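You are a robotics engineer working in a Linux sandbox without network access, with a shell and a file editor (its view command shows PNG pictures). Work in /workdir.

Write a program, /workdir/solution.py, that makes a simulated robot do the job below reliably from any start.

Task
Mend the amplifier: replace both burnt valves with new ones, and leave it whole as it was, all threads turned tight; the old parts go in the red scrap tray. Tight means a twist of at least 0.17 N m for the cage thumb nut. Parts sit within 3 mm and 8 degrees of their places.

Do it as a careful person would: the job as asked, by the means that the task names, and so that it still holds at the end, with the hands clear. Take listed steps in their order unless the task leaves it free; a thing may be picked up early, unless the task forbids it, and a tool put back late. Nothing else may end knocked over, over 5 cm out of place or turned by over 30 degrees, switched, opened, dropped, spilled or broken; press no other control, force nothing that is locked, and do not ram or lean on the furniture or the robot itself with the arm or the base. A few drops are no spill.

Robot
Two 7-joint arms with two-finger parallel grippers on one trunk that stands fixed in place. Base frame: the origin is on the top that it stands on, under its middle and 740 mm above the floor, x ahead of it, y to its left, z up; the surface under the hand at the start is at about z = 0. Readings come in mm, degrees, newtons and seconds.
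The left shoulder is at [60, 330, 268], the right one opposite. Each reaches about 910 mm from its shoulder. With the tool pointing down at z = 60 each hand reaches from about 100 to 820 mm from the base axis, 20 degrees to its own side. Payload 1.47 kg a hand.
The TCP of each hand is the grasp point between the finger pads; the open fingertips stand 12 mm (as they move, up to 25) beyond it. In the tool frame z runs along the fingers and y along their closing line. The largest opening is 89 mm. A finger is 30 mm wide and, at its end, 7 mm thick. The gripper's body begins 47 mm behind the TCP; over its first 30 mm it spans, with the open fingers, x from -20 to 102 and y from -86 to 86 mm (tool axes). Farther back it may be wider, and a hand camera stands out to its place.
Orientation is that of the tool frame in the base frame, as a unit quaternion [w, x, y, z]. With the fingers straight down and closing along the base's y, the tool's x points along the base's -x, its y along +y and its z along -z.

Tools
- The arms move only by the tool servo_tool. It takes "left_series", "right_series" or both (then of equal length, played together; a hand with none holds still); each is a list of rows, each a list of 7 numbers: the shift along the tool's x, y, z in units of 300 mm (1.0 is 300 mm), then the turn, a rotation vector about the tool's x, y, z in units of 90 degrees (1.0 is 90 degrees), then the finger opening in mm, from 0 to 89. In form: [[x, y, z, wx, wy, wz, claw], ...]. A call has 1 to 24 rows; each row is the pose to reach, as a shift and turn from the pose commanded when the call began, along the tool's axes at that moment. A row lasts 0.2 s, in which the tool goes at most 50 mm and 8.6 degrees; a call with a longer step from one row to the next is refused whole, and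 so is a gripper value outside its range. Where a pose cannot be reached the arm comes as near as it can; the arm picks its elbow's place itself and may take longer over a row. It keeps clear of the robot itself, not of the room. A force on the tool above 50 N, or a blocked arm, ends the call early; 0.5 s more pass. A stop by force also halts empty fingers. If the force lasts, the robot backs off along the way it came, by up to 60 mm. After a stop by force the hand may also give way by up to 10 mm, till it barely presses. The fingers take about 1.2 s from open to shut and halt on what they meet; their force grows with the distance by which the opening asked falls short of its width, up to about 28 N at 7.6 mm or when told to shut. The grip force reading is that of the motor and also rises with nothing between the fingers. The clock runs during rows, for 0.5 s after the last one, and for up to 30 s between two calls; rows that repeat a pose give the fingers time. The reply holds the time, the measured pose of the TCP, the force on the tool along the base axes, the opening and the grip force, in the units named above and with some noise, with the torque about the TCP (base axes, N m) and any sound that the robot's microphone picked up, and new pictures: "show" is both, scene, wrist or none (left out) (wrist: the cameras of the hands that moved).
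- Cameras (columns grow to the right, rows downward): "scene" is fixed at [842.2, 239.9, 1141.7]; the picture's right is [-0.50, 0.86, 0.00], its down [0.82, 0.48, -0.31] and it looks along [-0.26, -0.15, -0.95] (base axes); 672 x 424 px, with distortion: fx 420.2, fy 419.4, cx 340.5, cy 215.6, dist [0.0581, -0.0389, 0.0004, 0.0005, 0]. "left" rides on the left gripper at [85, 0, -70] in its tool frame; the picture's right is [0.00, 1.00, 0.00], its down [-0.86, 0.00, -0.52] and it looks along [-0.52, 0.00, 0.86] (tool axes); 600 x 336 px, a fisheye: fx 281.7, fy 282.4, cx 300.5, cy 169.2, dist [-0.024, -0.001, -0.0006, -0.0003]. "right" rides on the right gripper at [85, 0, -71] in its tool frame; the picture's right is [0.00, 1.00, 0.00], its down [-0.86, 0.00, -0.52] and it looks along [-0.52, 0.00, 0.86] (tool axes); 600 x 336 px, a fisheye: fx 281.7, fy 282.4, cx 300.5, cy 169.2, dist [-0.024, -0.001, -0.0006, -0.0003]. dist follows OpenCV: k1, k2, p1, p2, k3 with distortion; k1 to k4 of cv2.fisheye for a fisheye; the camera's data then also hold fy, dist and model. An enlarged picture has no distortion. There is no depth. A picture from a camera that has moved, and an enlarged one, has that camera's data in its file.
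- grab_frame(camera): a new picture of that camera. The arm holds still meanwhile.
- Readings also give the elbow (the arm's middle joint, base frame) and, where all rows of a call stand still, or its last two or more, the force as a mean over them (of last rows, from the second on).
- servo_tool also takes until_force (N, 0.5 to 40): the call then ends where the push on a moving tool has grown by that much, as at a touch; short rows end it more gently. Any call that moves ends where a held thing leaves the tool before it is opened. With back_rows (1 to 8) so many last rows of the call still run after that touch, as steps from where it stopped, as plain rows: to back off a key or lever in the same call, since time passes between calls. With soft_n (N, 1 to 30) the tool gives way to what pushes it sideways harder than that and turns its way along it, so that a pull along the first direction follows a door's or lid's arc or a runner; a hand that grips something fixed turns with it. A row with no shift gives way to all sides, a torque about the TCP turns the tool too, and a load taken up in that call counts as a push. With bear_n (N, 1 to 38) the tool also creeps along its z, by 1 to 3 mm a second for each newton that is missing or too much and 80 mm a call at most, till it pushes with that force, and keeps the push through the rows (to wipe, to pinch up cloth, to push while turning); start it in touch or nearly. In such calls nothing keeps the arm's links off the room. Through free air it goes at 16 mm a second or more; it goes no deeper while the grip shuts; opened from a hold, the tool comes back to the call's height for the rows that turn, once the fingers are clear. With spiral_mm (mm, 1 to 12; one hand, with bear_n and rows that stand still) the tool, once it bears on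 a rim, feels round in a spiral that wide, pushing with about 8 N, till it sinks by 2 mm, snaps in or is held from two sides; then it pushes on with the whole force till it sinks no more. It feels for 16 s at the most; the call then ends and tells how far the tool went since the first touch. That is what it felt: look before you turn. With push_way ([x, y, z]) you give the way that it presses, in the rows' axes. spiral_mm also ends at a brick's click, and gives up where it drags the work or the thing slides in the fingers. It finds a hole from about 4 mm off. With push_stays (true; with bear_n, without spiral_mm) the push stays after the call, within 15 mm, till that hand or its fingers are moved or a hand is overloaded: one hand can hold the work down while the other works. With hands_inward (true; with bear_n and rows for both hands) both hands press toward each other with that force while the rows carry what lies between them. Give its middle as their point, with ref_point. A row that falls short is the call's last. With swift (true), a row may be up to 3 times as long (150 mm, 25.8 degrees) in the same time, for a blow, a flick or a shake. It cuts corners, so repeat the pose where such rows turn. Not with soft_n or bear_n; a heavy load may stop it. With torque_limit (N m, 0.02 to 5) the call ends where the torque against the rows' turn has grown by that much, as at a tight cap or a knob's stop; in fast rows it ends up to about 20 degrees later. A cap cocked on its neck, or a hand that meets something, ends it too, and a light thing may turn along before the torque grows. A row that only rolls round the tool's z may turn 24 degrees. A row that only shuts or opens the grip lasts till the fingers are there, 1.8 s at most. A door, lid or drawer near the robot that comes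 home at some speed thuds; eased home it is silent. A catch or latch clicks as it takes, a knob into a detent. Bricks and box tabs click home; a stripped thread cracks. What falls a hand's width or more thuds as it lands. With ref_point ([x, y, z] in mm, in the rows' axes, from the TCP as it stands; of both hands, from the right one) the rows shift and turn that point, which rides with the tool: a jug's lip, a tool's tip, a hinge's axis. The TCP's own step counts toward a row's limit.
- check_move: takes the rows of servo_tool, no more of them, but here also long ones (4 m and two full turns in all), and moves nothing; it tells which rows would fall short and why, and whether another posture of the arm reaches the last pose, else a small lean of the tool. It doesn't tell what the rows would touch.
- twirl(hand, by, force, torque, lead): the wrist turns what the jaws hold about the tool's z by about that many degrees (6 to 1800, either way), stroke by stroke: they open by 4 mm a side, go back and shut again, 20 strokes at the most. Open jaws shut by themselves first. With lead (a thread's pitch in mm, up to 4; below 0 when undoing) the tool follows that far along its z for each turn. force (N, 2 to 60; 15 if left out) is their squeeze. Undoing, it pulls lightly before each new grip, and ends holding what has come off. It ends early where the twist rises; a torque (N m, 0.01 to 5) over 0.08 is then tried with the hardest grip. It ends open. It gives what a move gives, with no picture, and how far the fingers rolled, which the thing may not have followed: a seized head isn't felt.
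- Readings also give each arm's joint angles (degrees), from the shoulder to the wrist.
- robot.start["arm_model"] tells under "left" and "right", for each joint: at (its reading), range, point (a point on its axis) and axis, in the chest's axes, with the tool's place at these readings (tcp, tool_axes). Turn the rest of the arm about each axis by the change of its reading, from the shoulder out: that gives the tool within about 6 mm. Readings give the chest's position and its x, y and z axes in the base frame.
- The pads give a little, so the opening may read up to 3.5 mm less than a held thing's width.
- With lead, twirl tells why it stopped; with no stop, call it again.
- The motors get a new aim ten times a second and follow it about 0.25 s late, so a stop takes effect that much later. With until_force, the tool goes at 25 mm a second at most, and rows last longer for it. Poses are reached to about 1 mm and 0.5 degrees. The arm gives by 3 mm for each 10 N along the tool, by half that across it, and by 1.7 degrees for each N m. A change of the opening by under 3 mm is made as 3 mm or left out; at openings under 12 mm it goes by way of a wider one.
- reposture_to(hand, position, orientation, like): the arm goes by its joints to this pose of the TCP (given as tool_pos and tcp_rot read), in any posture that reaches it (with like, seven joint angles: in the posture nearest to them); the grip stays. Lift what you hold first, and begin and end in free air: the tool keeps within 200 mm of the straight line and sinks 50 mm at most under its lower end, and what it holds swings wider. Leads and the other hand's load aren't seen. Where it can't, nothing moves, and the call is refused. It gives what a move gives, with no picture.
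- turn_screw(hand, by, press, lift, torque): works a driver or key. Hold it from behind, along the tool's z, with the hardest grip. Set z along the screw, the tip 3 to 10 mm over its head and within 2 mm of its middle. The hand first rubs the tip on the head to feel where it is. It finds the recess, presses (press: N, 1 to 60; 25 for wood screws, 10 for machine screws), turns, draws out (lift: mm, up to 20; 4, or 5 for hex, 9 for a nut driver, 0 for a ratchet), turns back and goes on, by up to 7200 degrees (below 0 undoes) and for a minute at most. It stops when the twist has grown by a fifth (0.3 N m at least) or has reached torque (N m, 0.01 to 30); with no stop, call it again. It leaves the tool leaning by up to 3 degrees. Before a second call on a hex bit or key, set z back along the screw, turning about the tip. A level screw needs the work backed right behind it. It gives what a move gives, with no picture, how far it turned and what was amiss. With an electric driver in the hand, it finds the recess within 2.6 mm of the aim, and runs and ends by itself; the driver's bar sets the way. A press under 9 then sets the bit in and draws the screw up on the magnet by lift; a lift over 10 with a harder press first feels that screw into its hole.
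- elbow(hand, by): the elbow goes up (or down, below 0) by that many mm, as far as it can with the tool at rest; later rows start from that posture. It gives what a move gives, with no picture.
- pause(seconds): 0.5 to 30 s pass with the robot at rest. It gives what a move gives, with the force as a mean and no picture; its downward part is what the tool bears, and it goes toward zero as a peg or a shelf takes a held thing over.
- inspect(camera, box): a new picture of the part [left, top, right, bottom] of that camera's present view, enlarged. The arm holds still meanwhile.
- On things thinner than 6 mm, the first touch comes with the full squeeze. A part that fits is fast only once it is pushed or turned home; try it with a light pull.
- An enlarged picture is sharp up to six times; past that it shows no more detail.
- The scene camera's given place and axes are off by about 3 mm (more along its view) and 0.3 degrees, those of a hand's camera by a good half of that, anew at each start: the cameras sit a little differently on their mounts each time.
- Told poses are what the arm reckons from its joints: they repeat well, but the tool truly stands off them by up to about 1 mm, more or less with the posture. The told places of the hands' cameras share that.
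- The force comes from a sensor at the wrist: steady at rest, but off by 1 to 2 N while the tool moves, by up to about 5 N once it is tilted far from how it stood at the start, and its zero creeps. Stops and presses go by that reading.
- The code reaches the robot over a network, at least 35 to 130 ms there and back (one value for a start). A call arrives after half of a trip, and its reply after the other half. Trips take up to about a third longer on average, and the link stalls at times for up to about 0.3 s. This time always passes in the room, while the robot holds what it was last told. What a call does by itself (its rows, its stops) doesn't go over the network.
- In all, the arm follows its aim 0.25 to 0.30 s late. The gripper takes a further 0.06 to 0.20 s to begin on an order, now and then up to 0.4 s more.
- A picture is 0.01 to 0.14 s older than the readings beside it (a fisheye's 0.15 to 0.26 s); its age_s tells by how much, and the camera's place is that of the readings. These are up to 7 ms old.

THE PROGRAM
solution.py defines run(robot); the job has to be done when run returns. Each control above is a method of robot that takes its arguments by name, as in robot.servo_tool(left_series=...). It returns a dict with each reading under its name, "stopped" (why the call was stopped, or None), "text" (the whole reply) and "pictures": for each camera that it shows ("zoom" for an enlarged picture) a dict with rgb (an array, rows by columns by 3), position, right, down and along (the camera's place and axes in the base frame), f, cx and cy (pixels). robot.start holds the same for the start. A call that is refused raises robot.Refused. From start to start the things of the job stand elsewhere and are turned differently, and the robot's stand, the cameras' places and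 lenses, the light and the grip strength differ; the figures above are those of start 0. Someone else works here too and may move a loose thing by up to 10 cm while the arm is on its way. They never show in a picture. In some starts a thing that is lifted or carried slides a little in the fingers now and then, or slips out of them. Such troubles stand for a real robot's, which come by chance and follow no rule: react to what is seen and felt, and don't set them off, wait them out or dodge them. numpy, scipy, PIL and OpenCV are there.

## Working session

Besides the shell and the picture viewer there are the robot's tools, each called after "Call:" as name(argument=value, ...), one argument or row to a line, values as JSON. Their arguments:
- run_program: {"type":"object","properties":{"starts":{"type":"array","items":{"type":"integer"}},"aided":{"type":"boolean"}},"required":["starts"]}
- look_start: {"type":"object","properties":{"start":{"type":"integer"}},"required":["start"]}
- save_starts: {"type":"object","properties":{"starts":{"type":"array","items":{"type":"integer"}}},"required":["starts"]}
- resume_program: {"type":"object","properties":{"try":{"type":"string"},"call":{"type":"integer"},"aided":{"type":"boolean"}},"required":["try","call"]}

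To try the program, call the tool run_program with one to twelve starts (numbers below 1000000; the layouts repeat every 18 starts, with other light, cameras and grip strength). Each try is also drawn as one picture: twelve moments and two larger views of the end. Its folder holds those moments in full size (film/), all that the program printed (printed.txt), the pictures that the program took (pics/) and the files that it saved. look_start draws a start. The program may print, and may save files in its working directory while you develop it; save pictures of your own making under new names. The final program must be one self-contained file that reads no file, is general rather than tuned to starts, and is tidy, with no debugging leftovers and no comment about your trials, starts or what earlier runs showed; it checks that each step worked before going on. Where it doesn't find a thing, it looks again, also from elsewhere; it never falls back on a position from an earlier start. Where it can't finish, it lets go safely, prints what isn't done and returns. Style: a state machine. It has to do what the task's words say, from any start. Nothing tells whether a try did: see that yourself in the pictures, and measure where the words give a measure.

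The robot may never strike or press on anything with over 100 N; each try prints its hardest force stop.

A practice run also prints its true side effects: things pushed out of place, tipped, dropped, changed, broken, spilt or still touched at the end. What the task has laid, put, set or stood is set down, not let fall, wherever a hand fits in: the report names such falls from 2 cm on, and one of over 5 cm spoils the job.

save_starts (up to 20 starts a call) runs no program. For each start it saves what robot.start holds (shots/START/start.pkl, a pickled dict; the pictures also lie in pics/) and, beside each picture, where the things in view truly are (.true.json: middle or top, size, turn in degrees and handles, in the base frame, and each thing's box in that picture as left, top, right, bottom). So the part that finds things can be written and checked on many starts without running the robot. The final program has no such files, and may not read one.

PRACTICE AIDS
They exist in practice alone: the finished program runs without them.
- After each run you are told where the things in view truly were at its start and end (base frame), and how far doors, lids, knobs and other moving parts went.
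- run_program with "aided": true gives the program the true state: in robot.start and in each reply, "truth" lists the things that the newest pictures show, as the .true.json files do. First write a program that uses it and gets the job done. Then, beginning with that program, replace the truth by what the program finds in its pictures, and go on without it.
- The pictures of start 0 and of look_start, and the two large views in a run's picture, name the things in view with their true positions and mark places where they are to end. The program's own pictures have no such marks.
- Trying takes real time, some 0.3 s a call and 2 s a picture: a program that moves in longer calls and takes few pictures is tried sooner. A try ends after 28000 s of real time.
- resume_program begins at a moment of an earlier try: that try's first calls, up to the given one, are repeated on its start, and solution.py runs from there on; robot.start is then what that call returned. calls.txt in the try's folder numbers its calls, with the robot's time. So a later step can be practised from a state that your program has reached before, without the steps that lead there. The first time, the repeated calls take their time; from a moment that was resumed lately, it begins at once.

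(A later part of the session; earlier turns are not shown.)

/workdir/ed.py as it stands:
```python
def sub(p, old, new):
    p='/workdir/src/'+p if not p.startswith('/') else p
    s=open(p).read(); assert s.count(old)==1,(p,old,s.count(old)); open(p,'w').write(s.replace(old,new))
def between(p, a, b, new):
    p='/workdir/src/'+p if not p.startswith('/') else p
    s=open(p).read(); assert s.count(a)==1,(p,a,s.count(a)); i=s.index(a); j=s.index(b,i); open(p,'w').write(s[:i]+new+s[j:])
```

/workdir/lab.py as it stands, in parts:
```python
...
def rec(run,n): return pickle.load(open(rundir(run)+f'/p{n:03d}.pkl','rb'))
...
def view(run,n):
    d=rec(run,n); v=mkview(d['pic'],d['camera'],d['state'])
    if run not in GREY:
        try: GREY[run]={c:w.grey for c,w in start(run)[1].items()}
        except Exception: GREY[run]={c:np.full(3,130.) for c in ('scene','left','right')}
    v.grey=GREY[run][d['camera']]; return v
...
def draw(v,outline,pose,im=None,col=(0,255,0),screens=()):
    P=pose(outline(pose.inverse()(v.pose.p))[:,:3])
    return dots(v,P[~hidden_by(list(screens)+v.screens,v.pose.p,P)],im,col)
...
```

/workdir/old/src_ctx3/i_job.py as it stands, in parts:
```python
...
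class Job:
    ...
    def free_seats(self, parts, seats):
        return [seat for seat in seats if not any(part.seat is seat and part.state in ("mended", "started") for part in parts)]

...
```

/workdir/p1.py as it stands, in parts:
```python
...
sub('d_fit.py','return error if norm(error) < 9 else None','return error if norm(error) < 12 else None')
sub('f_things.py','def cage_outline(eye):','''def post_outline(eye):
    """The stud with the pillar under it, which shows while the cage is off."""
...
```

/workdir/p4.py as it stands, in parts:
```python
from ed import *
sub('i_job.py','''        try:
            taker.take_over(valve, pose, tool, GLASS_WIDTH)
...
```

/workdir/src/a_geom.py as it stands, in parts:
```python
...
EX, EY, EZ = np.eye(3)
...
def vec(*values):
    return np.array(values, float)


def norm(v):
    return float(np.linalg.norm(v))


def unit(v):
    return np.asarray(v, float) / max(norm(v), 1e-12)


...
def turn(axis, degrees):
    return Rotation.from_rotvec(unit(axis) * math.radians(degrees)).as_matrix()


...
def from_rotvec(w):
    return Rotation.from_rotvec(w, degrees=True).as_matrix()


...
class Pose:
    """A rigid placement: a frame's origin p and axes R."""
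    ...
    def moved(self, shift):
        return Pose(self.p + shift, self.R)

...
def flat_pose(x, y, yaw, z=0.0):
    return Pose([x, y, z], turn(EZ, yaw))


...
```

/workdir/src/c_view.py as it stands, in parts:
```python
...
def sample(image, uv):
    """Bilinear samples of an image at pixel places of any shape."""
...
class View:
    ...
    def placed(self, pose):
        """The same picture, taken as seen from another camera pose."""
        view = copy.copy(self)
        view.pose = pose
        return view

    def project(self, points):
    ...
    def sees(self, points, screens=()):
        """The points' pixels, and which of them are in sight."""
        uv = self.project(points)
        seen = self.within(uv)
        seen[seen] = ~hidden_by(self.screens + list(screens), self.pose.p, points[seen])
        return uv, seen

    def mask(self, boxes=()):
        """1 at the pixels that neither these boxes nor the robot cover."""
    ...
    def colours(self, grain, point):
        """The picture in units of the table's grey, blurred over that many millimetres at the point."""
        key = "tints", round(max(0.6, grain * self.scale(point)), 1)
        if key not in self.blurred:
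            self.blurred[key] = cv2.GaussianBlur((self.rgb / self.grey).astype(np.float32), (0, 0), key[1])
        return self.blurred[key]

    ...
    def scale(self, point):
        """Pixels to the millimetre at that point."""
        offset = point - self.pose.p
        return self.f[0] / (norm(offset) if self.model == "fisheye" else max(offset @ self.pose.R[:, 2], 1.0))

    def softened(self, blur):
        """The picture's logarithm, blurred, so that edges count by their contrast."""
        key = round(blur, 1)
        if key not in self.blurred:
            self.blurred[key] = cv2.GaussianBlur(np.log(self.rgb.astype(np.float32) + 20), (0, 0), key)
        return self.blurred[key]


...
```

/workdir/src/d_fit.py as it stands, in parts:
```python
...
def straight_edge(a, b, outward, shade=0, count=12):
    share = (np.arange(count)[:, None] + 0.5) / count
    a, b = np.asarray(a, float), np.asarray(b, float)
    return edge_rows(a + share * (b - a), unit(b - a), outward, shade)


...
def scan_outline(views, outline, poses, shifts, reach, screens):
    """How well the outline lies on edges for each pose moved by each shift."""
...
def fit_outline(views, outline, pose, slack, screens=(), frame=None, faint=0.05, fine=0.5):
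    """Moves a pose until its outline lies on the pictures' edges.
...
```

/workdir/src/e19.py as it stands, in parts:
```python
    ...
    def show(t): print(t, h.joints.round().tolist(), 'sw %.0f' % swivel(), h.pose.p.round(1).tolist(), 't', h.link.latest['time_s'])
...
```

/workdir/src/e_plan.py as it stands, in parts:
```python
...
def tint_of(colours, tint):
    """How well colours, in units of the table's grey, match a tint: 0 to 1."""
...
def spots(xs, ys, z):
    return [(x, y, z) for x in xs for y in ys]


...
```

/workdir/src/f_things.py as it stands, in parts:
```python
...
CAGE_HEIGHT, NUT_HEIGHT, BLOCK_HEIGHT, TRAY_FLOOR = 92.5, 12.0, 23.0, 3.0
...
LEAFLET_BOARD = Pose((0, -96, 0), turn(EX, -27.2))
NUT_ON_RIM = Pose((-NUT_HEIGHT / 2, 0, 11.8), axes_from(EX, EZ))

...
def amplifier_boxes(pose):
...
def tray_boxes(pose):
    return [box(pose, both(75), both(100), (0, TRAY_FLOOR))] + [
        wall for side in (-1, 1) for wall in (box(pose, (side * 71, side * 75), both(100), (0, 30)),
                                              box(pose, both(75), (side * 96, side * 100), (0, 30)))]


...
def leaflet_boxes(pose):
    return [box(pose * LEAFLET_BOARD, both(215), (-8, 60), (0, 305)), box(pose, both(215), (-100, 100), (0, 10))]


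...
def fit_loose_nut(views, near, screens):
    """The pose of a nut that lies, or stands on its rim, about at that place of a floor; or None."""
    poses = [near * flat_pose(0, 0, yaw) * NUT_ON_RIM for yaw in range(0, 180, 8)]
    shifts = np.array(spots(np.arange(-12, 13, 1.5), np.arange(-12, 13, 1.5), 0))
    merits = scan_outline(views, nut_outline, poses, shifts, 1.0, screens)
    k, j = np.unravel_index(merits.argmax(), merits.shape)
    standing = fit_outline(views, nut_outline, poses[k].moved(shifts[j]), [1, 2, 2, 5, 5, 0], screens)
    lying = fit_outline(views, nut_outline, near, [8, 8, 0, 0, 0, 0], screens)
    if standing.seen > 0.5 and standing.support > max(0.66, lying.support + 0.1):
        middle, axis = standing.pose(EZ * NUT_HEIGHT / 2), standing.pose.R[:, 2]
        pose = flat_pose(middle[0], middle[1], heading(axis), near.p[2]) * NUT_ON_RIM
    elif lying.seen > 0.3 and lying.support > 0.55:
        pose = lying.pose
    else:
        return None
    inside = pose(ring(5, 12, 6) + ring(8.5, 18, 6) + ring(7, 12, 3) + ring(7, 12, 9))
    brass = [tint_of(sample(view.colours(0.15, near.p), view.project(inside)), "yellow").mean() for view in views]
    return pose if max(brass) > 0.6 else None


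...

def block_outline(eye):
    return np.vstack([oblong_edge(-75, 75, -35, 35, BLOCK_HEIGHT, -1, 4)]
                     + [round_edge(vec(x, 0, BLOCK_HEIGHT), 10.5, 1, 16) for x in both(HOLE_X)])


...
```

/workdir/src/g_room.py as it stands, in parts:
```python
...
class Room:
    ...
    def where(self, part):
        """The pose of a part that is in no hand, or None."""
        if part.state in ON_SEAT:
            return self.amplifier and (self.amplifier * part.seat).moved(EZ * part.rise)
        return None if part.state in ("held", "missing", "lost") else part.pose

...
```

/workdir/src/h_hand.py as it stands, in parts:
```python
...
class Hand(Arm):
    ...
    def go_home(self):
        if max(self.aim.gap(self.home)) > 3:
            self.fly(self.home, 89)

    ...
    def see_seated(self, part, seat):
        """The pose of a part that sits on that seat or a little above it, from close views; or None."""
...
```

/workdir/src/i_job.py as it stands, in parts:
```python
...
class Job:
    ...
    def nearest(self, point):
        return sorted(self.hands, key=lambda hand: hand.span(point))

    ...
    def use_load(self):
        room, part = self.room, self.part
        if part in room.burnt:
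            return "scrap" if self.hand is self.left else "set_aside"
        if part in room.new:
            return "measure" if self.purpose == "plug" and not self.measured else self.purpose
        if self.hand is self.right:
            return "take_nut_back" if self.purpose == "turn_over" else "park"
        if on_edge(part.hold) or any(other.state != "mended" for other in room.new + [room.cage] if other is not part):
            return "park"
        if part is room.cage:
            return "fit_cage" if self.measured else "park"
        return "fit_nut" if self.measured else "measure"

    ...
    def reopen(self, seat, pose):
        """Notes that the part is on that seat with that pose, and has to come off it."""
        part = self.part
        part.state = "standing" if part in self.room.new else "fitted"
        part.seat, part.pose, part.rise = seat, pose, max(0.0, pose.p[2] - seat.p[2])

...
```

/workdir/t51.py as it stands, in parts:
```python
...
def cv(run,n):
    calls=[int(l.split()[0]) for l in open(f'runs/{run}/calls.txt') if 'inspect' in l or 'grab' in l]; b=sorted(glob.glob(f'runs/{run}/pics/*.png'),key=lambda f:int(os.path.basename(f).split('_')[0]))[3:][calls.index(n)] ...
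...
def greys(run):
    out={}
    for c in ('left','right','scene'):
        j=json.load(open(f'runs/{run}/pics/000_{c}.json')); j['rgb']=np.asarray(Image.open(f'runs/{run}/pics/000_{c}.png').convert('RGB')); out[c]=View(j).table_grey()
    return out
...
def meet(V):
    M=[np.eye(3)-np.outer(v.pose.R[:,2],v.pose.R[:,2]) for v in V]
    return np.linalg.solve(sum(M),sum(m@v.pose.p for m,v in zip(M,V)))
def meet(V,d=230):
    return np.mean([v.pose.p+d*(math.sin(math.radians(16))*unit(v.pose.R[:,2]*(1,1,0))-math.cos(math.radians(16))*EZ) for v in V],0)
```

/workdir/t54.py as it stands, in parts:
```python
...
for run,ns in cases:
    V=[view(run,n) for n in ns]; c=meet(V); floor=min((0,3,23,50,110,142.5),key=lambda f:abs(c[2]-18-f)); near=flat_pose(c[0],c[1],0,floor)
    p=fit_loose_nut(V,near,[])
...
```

View /workdir/v/b5.png

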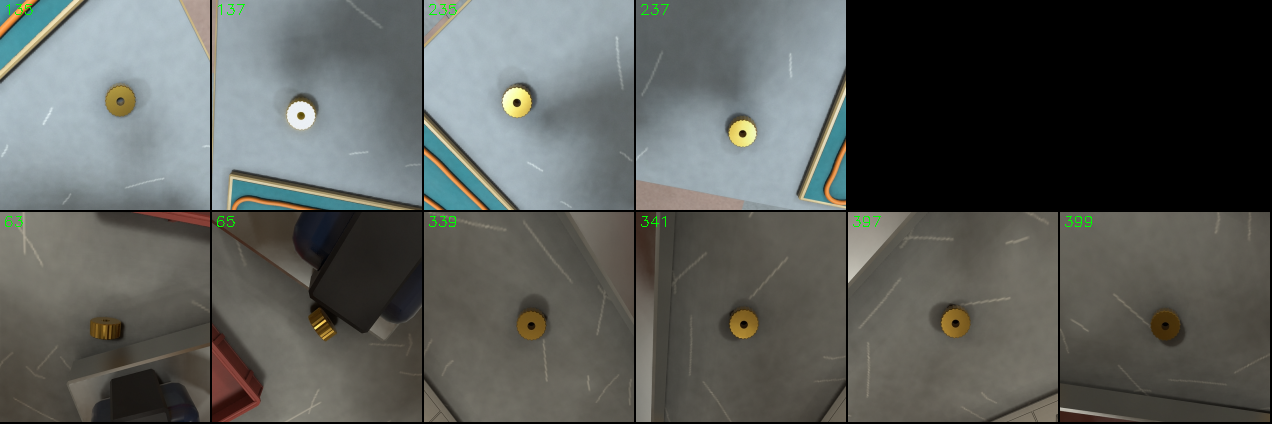

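```bash
cd /workdir; export OMP_NUM_THREADS=1; sed -n '/^def seek_outline/,/^def mount/p' src/d_fit.py | head -45; python3 - <<'E'
from ed import *
sub('f_things.py','''    lying = fit_outline(views, nut_outline, near, [8, 8, 0, 0, 0, 0], screens)
''','''    shifts = 2 * shifts
    likeliest = shifts[scan_outline(views, nut_outline, [near], shifts, 1.5, screens).argmax()]
    lying = fit_outline(views, nut_outline, near.moved(likeliest), [3, 3, 0, 0, 0, 0], screens)
''')
sub('i_job.py','''        room, part = self.room, self.part
        for seat in room.free_seats(part) if part.pose else ():
            place = room.amplifier * seat
            if norm((place.p - part.pose.p)[:2]) < 35:
                hand = self.nearest(place.p)[0] if part in room.new else self.left
                hand.other.go_home()
                pose = hand.see_seated(part, place)
                if pose:
                    self.reopen(seat, pose)
                    return "choose"
''','''        """Looks whether the part has fallen onto a seat."""
        room, part = self.room, self.part
        for seat in room.free_seats(part) if part.pose else ():
            place = room.amplifier * seat
            if norm((place.p - part.pose.p)[:2]) < 150 or part.misses > 1:
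                self.right.go_home()
                pose = self.left.see_seated(part, place)
                if pose:
                    self.reopen(seat, pose)
                    return "choose"
''')
E
cat >> t51.py <<'E'
def view2(run,n):
    v=view(run,n); d=rec(run,n); e=d.get('error',{}).get(d['camera'])
    return v if e is None or v.tool is None else v.placed(v.pose.moved(v.tool.R@e))
E
sed -i 's/V=\[view(run,n) for n in ns\]/V=[view2(run,n) for n in ns]/' t54.py; python3 t54.py 2>&1 | tail -40
```

```text
def seek_outline(views, outline, pose, reach, twist, grain):
    """Where, within that reach and twist of a level pose, the outline lies best on edges, to about the grain."""
    poses = [pose * flat_pose(0, 0, yaw) for yaw in np.arange(-twist, twist + 1, 2)]
    shifts = np.array(spots(*[np.arange(-reach, reach + grain / 2, grain)] * 2, 0))
    merits = scan_outline(views, outline, poses, shifts, grain, ())
    k, j = np.unravel_index(merits.argmax(), merits.shape)
    return poses[k].moved(shifts[j])


def mount_error(views, outline, pose, height):
025_start98 [57, 59] - (False, 0.88, [[1.0, 1.0], [1.0, 1.0], [0.0, 0.0]])
029_start114 [135, 137] true (False, 0.73, [[1.0, 0.0], [1.0, 0.0], [0.0, 0.0]])
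029_start114 [235, 237] true (False, 0.75, [[0.66, 0.78], [0.69, 0.8], [0.0, 0.0]])
029_start118 [405, 407] true (True, 0.7, [[1.0, 0.44], [0.94, 0.65], [0.0, 0.0]])
029_start118 [421, 423] true (True, 0.79, [[1.0, 0.5], [0.96, 0.69], [0.0, 0.01]])
029_start118 [537, 539] true (True, 0.77, [[0.37, 1.0], [0.59, 0.94], [0.01, 0.0]])
029_start118 [553, 555] true (True, 0.67, [[0.49, 1.0], [0.57, 0.95], [0.0, 0.0]])
031_start118 [406, 408] true (True, 0.71, [[1.0, 0.66], [0.96, 0.68], [0.0, 0.01]])
031_start118 [453, 455] true (True, 0.8, [[1.0, 1.0], [1.0, 0.97], [0.0, 0.0]])
031_start118 [479, 481] true (False, 0.74, [[1.0, 1.0], [1.0, 1.0], [0.0, 0.0]])
032_start124 [340, 342] true (False, 0.67, [[1.0, 0.25], [1.0, 0.2], [0.0, 0.0]])
035_start142 [63, 65] true (True, 0.87, [[1.0, 1.0], [0.86, 0.98], [0.0, 0.0]])
035_start142 [339, 341] true (False, 0.91, [[1.0, 1.0], [1.0, 1.0], [0.0, 0.0]])
035_start142 [368, 371] true (True, 0.83, [[1.0, 0.97], [1.0, 0.89], [0.0, 0.0]])
035_start142 [397, 399] true (False, 0.92, [[1.0, 1.0], [1.0, 1.0], [0.0, 0.0]])
035_start143 [376, 378] true (False, 0.87, [[1.0, 0.18], [1.0, 0.15], [0.0, 0.0]])
FALSE None
FALSE None
```

```bash
cd /workdir
sed -n '1,62p' src/d_fit.py; sed -n '/^def gripper_points/,/^def /p' src/b_arm.py | head -32; sed -n '/^def fingertip/,/^def /p' src/*.py | head -8; sed -n '/    def mask/,/    def colours/p' src/c_view.py; grep -n "^def \|^    def \|^[A-Z_]* =" src/a_geom.py | cut -d: -f2 | tr '\n' ';'; grep -h -o "stopped in row[^;]*held[^;]*" runs/035*/trace.txt | head -2
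```

```text
# ---------------------------------------------------------------- fitting outlines to pictures
# An outline is a table with a row for each edge point: place (3), tangent (3), outward way (3) and shade,
# which is 1 where the inner side is the darker one, -1 where it is the lighter one and 0 where either may be.

def edge_rows(places, tangents, outward, shade):
    rows = np.empty((len(places), 10))
    rows[:, :3], rows[:, 3:6], rows[:, 6:9], rows[:, 9] = places, tangents, outward, shade
    return rows


def straight_edge(a, b, outward, shade=0, count=12):
    share = (np.arange(count)[:, None] + 0.5) / count
    a, b = np.asarray(a, float), np.asarray(b, float)
    return edge_rows(a + share * (b - a), unit(b - a), outward, shade)


def round_edge(centre, radius, shade=0, count=48):
    a = np.arange(count) * 2 * math.pi / count
    radial = np.column_stack([np.cos(a), np.sin(a), np.zeros(count)])
    return edge_rows(centre + radius * radial, np.cross(EZ, radial), radial, shade)


def oblong_edge(x0, x1, y0, y1, z, shade=0, spacing=6.0):
    corners = [vec(x0, y0, z), vec(x1, y0, z), vec(x1, y1, z), vec(x0, y1, z)]
    return np.vstack([straight_edge(a, b, np.cross(unit(b - a), EZ), shade, max(4, int(norm(b - a) / spacing)))
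                      for a, b in zip(corners, corners[1:] + corners[:1])])


def lathe_edges(profile, eye, shade=0, spacing=1.5):
    """The silhouette of a convex turned body, given by (height, radius) pairs, seen from the eye."""
    side, reach = math.atan2(eye[1], eye[0]), math.hypot(eye[0], eye[1])
    rows, limits = [], [0.0 if eye[2] > profile[0][0] else math.pi]
    for (z0, r0), (z1, r1) in zip(profile, profile[1:]):
        cosine = (r0 + (r1 - r0) * (eye[2] - z0) / (z1 - z0)) / max(reach, 1e-6)
        limits.append(math.acos(np.clip(cosine, -1, 1)))
        if abs(cosine) < 1:
            for a in (side + limits[-1], side - limits[-1]):
                radial = vec(math.cos(a), math.sin(a), 0)
                rows.append(straight_edge(radial * r0 + EZ * z0, radial * r1 + EZ * z1,
                                          unit(radial * (z1 - z0) - EZ * (r1 - r0)), shade,
                                          max(1, int(math.hypot(z1 - z0, r1 - r0) / spacing))))
    limits.append(0.0 if eye[2] < profile[-1][0] else math.pi)
    for (z, r), below, above in zip(profile, limits, limits[1:]):
        rim = round_edge(EZ * z, r, shade, max(8, int(2 * math.pi * r / spacing)))
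        off = np.arccos(np.clip(rim[:, 6:8] @ vec(math.cos(side), math.sin(side)), -1, 1))
        rim[:, 6:9] = rim[:, :3] - EZ * (profile[0][0] + profile[-1][0]) / 2
        rows.append(rim[(off > min(below, above)) & (off < max(below, above))])
    return np.vstack(rows)


class Fit:
    """A fitted pose; support is the share of the outline in view that lies on an edge."""

    def __init__(self, pose, support, seen):
        self.pose, self.support, self.seen = pose, support, seen


def crossings(view, outline, pose, screens):
    """The places, pixels, outward ways and shades of an outline's points in sight; and how many it has."""
    rows = outline(pose.inverse()(view.pose.p))
    total = len(rows)
    rows = rows[view.sees(pose(rows[:, :3]) + 4 * unit(view.pose.p - pose.p), screens)[1]]
def gripper_points(opening):
    """Points on the skin of the gripper and its camera, in the tool frame."""
    pad, tip = opening / 2, fingertip(opening)
    finger = [(pad, tip), (pad + 3.5, tip), (pad, tip - 10), (pad, tip - 25)]
    finger += [(pad + 7 + 0.4 * back, tip - back) for back in (0, 2.5, 5, 8, 11, 15, 20, 28, 38, 50, 61)]
    points = [(x, side * y, z) for y, z in finger for side in (-1, 1) for x in (-15, -7.5, 0, 7.5, 15)]
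    points += [(x, y * (pad + 41), -47) for x in (-20, -7, 7, 20) for y in np.linspace(-1, 1, 11)]
    points += [(38 * math.cos(a), (58 if z > -160 else 40) * math.sin(a), z) for a in np.arange(12) * math.pi / 6
               for z in (-78, -96, -114, -132, -150, -175, -200, -230, -260, -290)]
    connector = [(-58, y, z) for y in (-22, 0, 22) for z in (-78, -93, -108, -123)]
    camera = [(x, y, -47) for x in np.linspace(32, 102, 7) for y in (-26, -13, 0, 13, 26)]
    camera += [(113, y, z) for y in (-20, 0, 20) for z in (-70, -100)]
    return np.array(points + connector + camera)


class Arm:
    """One hand: its readings, the pose it was last told, and its moves."""

    def __init__(self, link, side):
        self.link, self.side = link, side
        start = link.latest
        chest = Pose(start["chest position"], np.array(start["chest axes"]).T)
        self.chain = Kinematics(start["arm_model"][side], chest)
        self.aim = self.pose
        self.claw = min(89.0, self.opening)
        self.camera = self.load = None

    def reading(self, name):
        return np.array(self.link.latest[f"{self.side}_{name}"], float)

    @property
    def pose(self):
def fingertip(opening):
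    """How far the fingertips stand beyond the TCP."""
    return math.sqrt(55 ** 2 - (opening / 2 - 9) ** 2) - 29.3


def gripper_points(opening):
    def mask(self, boxes=()):
        """1 at the pixels that neither these boxes nor the robot cover."""
        clear = np.ones(self.rgb.shape[:2], np.uint8)
        for pose, low, high in self.screens + list(boxes):
            points = pose(low + (high - low) * BOX_LATTICE)
            uv = self.project(points[(points - self.pose.p) @ self.pose.R[:, 2] > 10])
            if len(uv) > 2:
                cv2.fillConvexPoly(clear, cv2.convexHull(np.clip(uv, -9000, 9000).astype(np.int32)), 0)
        return clear

    def colours(self, grain, point):
HANDS = ("left", "right");def vec(*values);def norm(v);def unit(v);def wrap(degrees, period=360.0);def turn(axis, degrees);def rotvec(R);def from_rotvec(w);def heading(v);def level(degrees);def angle_between(a, b);def axes_from(z, x);def pointing_down(camera_side, lean=0.0);    def __init__(self, p, R);    def __mul__(self, other);    def __call__(self, points);    def inverse(self);    def moved(self, shift);    def advanced(self, distance);    def toward(self, other, share);    def gap(self, other);    def yaw(self);def flat_pose(x, y, yaw, z=0.0);def box(pose, xs, ys, zs);def rod(a, b, radius);def hidden_by(boxes, eye, points);def distance_to(boxes, points);stopped in row 5 (left hand): the held thing left the tool
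stopped in row 16 (left hand): the held thing left the tool
```

```bash
cd /workdir; export OMP_NUM_THREADS=1; grep -n "BOX_LATTICE =" src/*.py; sed -n '/^def pointing_down/,/^class/p;/^def axes_from/,/^def /p;/^def sample/,/^def /p' src/a_geom.py src/c_view.py | grep -v "^$" | head -32; python3 - <<'E'
from ed import *
sub('f_things.py','''def block_outline(eye):''','''def cage_edges(eye):
    """All edges of the cage that show, however it lies."""
    rows, offset = [], (eye - CAGE_MIDDLE) / CAGE_HALF
    for k, a, b in itertools.product(range(3), (-1, 1), (-1, 1)):
        along, first, second = np.roll(np.eye(3), -k, 0) * [[1], [a], [b]]
        if max(offset @ first, offset @ second) > 1:
            ends = [CAGE_MIDDLE + (first + second + way * along) * CAGE_HALF for way in (-1, 1)]
            rows.append(straight_edge(*ends, first + second, 0, int(CAGE_HALF[k] / 2)))
    return np.vstack(rows)


def fit_cage_shape(views, near, screens, reds):
    """The pose in which the cage's bulk covers the most red and the least else, near that point, and its merit.

    screens may hide it; in front of reds, which are red themselves, it does not show."""
    maps, random = [], np.random.default_rng(0)
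    corners = CAGE_HALF * np.array(list(itertools.product((-1, 1), repeat=3)))
    for view in views:
        red = tint_of(view.colours(3.0, near), "red") > 0.3
        worth = np.where(red, 1.0, -0.3 - 0.7 * view.mask(screens)) * view.mask(reds)
        maps.append(cv2.resize(worth.astype(np.float32), None, fx=0.2, fy=0.2, interpolation=cv2.INTER_AREA))

    def merit(pose):
        points, covered, area = pose(corners), 0.0, 0.0
        for view, worth in zip(views, maps):
            hull = cv2.convexHull(np.clip(3.2 * view.project(points) - 6, -30000, 30000).astype(np.int32))
            covered += np.vdot(cv2.fillConvexPoly(np.zeros_like(worth), hull, 1.0, shift=4), worth)
            area += 15000 * (0.2 * view.scale(near)) ** 2
        return covered / area + min(0, points[:, 2].min()) / 100

    poses = [Pose(near + lift * EZ, turn(EZ, yaw) @ rest.R)
             for yaw in range(0, 180, 15) for rest in CAGE_RESTS[::2] for lift in (0, 40)]
    for count, tries, shift, twist in ((72, 25, 25, 5), (12, 100, 10, 8), (4, 200, 4, 4), (2, 200, 1.5, 1.5)):
        ranked = []
        for pose in poses[:count]:
            best = merit(pose), pose
            for step in random.standard_normal((tries, 6)) * random.random((tries, 1)):
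                trial = Pose(best[1].p + shift * step[:3], from_rotvec(twist * step[3:]) @ best[1].R)
                best = max(best, (merit(trial), trial), key=lambda pair: pair[0])
            ranked.append(best)
        merits, poses = zip(*sorted(ranked, key=lambda pair: -pair[0]))
    return poses[0] * Pose(-CAGE_MIDDLE, np.eye(3)), merits[0]


def top_roughness(views, pose, screens):
    """How much the brightness varies over the cage's top, where that shows; a plain top is smooth."""
    grid, figures = pose(spots(np.arange(-56, 57, 4), np.arange(-20, 21, 4), CAGE_HEIGHT)), []
    for view in views:
        uv, seen = view.sees(grid, screens)
        if unit(view.pose.p - grid.mean(0)) @ pose.R[:, 2] > 0.25 and seen.mean() > 0.3:
            shades = np.where(seen, sample(view.softened(1.0), uv)[:, 1], np.nan).reshape(-1, 11)
            figures.append(np.nanmean(np.abs(np.diff(shades, axis=0))))
    return max(figures, default=None)


def block_outline(eye):''')
sub('f_things.py','''NUT_ON_RIM = ''','''CAGE_MIDDLE, CAGE_HALF = EZ * CAGE_HEIGHT / 2, vec(84, 26, CAGE_HEIGHT / 2)
# How the cage can rest on a place: upright, on either end, upside down, on its side.
CAGE_RESTS = [Pose(EZ * np.abs(R[2]) @ CAGE_HALF * EZ - R @ CAGE_MIDDLE, R)
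              for R in (np.eye(3), turn(EY, 90), turn(EY, -90), turn(EX, 180), turn(EX, 90))]
NUT_ON_RIM = ''')
sub('f_things.py','Pose(EZ * np.abs(R[2]) @ CAGE_HALF * EZ - R @ CAGE_MIDDLE, R)','Pose((np.abs(R[2]) @ CAGE_HALF) * EZ - R @ CAGE_MIDDLE, R)')
E
cat > t55.py <<'E'
from t51 import *
run='037_start174'; G=greys(run); A=flat_pose(529,140,82); L=flat_pose(274,150,84); T=flat_pose(565,472,55)
scr=amplifier_boxes(A)+leaflet_boxes(L); reds=tray_boxes(T)+leaflet_boxes(L)[:1]
ims=[]
for ns,cam in (((104,106),'left'),((96,99),'right')):
    V=[cv(run,n) for n in ns]
    for v in V: v.grey=G[cam]
    for near in (vec(368,-128,40),vec(410,-150,40)):
        t=time.time(); p,m=fit_cage_shape(V,near,scr,reds); t=time.time()-t
        f=fit_outline(V,cage_edges,p,[4,4,4,4,4,4],scr,frame=p*Pose(CAGE_MIDDLE,np.eye(3)))
        print(ns,round(m,2),p(CAGE_MIDDLE).round(1),p.R[2].round(2),round(p.yaw),f'{t:.1f}s','| edges',round(f.support,2),f.pose(CAGE_MIDDLE).round(1),f.pose.R[2].round(3),round(f.pose.yaw,1))
    ims+=[cv2.resize(draw(v,cage_edges,f.pose),(330,330)) for v in V]
grid('v/b7.png',ims,4)
E
python3 t55.py
```

```text
src/c_view.py:3:BOX_LATTICE = np.stack(np.meshgrid(*[np.linspace(0, 1, 4)] * 3), -1).reshape(-1, 3)
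def axes_from(z, x):
    """The frame with this z whose x lies as near to the given x as it can."""
    z = unit(z)
    x = unit(x - (x @ z) * z)
    return np.column_stack([x, np.cross(z, x), z])
def pointing_down(camera_side, lean=0.0):
def pointing_down(camera_side, lean=0.0):
    """Tool axes with the camera at that heading; a lean swings the fingers toward the camera's side."""
    return axes_from(-EZ, level(camera_side)) @ turn(EY, lean)
class Pose:
def sample(image, uv):
    """Bilinear samples of an image at pixel places of any shape."""
    flat = uv.reshape(-1, 2).astype(np.float32)
    count = len(flat)
    padded = np.zeros((math.ceil(max(count, 1) / 1024) * 1024, 2), np.float32)
    padded[:count] = flat
    values = cv2.remap(image, padded.reshape(-1, 1024, 2), None, cv2.INTER_LINEAR, borderMode=cv2.BORDER_REPLICATE)
    return values.reshape(-1, *image.shape[2:])[:count].reshape(uv.shape[:-1] + image.shape[2:])
class View:
    """A picture with its camera, the pose of the tool that carried it and the boxes that may hide things in it."""
    def __init__(self, picture, tool=None, screens=(), grey=None):
        self.rgb, self.grey = np.asarray(picture["rgb"]), grey
        self.size = vec(self.rgb.shape[1], self.rgb.shape[0])
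        u, _, vt = np.linalg.svd(np.column_stack([picture[k] for k in ("right", "down", "along")]))
        self.pose = Pose(picture["position"], u @ vt)
        self.f = vec(picture["f"], picture.get("fy", picture["f"]))
        self.centre = vec(picture["cx"], picture["cy"])
        self.model, self.dist = picture.get("model"), picture.get("dist")
        self.tool, self.screens, self.blurred = tool, list(screens), {}
    def placed(self, pose):
        """The same picture, taken as seen from another camera pose."""
        view = copy.copy(self)
(104, 106) 1.1 [ 369.7 -126.3   26.1] [0. 1. 0.] 170 0.3s | edges 0.65 [ 368.7 -128.4   25. ] [-0.005  0.995  0.096] 170.4
(104, 106) 1.01 [ 369.  -125.8   26.9] [-0.01  1.   -0.01] 170 0.2s | edges 0.65 [ 368.7 -128.4   25. ] [-0.006  0.995  0.096] 170.4
(96, 99) 0.99 [ 365.5 -130.9   32. ] [-0.02  1.   -0.01] -12 0.2s | edges 0.53 [ 363.1 -129.3   31.5] [-0.011  1.    -0.003] -9.4
(96, 99) 0.97 [ 366.  -132.1   31.8] [-0.01  1.    0.1 ] 169 0.2s | edges 0.6 [ 363.4 -130.8   29.3] [-0.003  0.999 -0.046] 170.5
```

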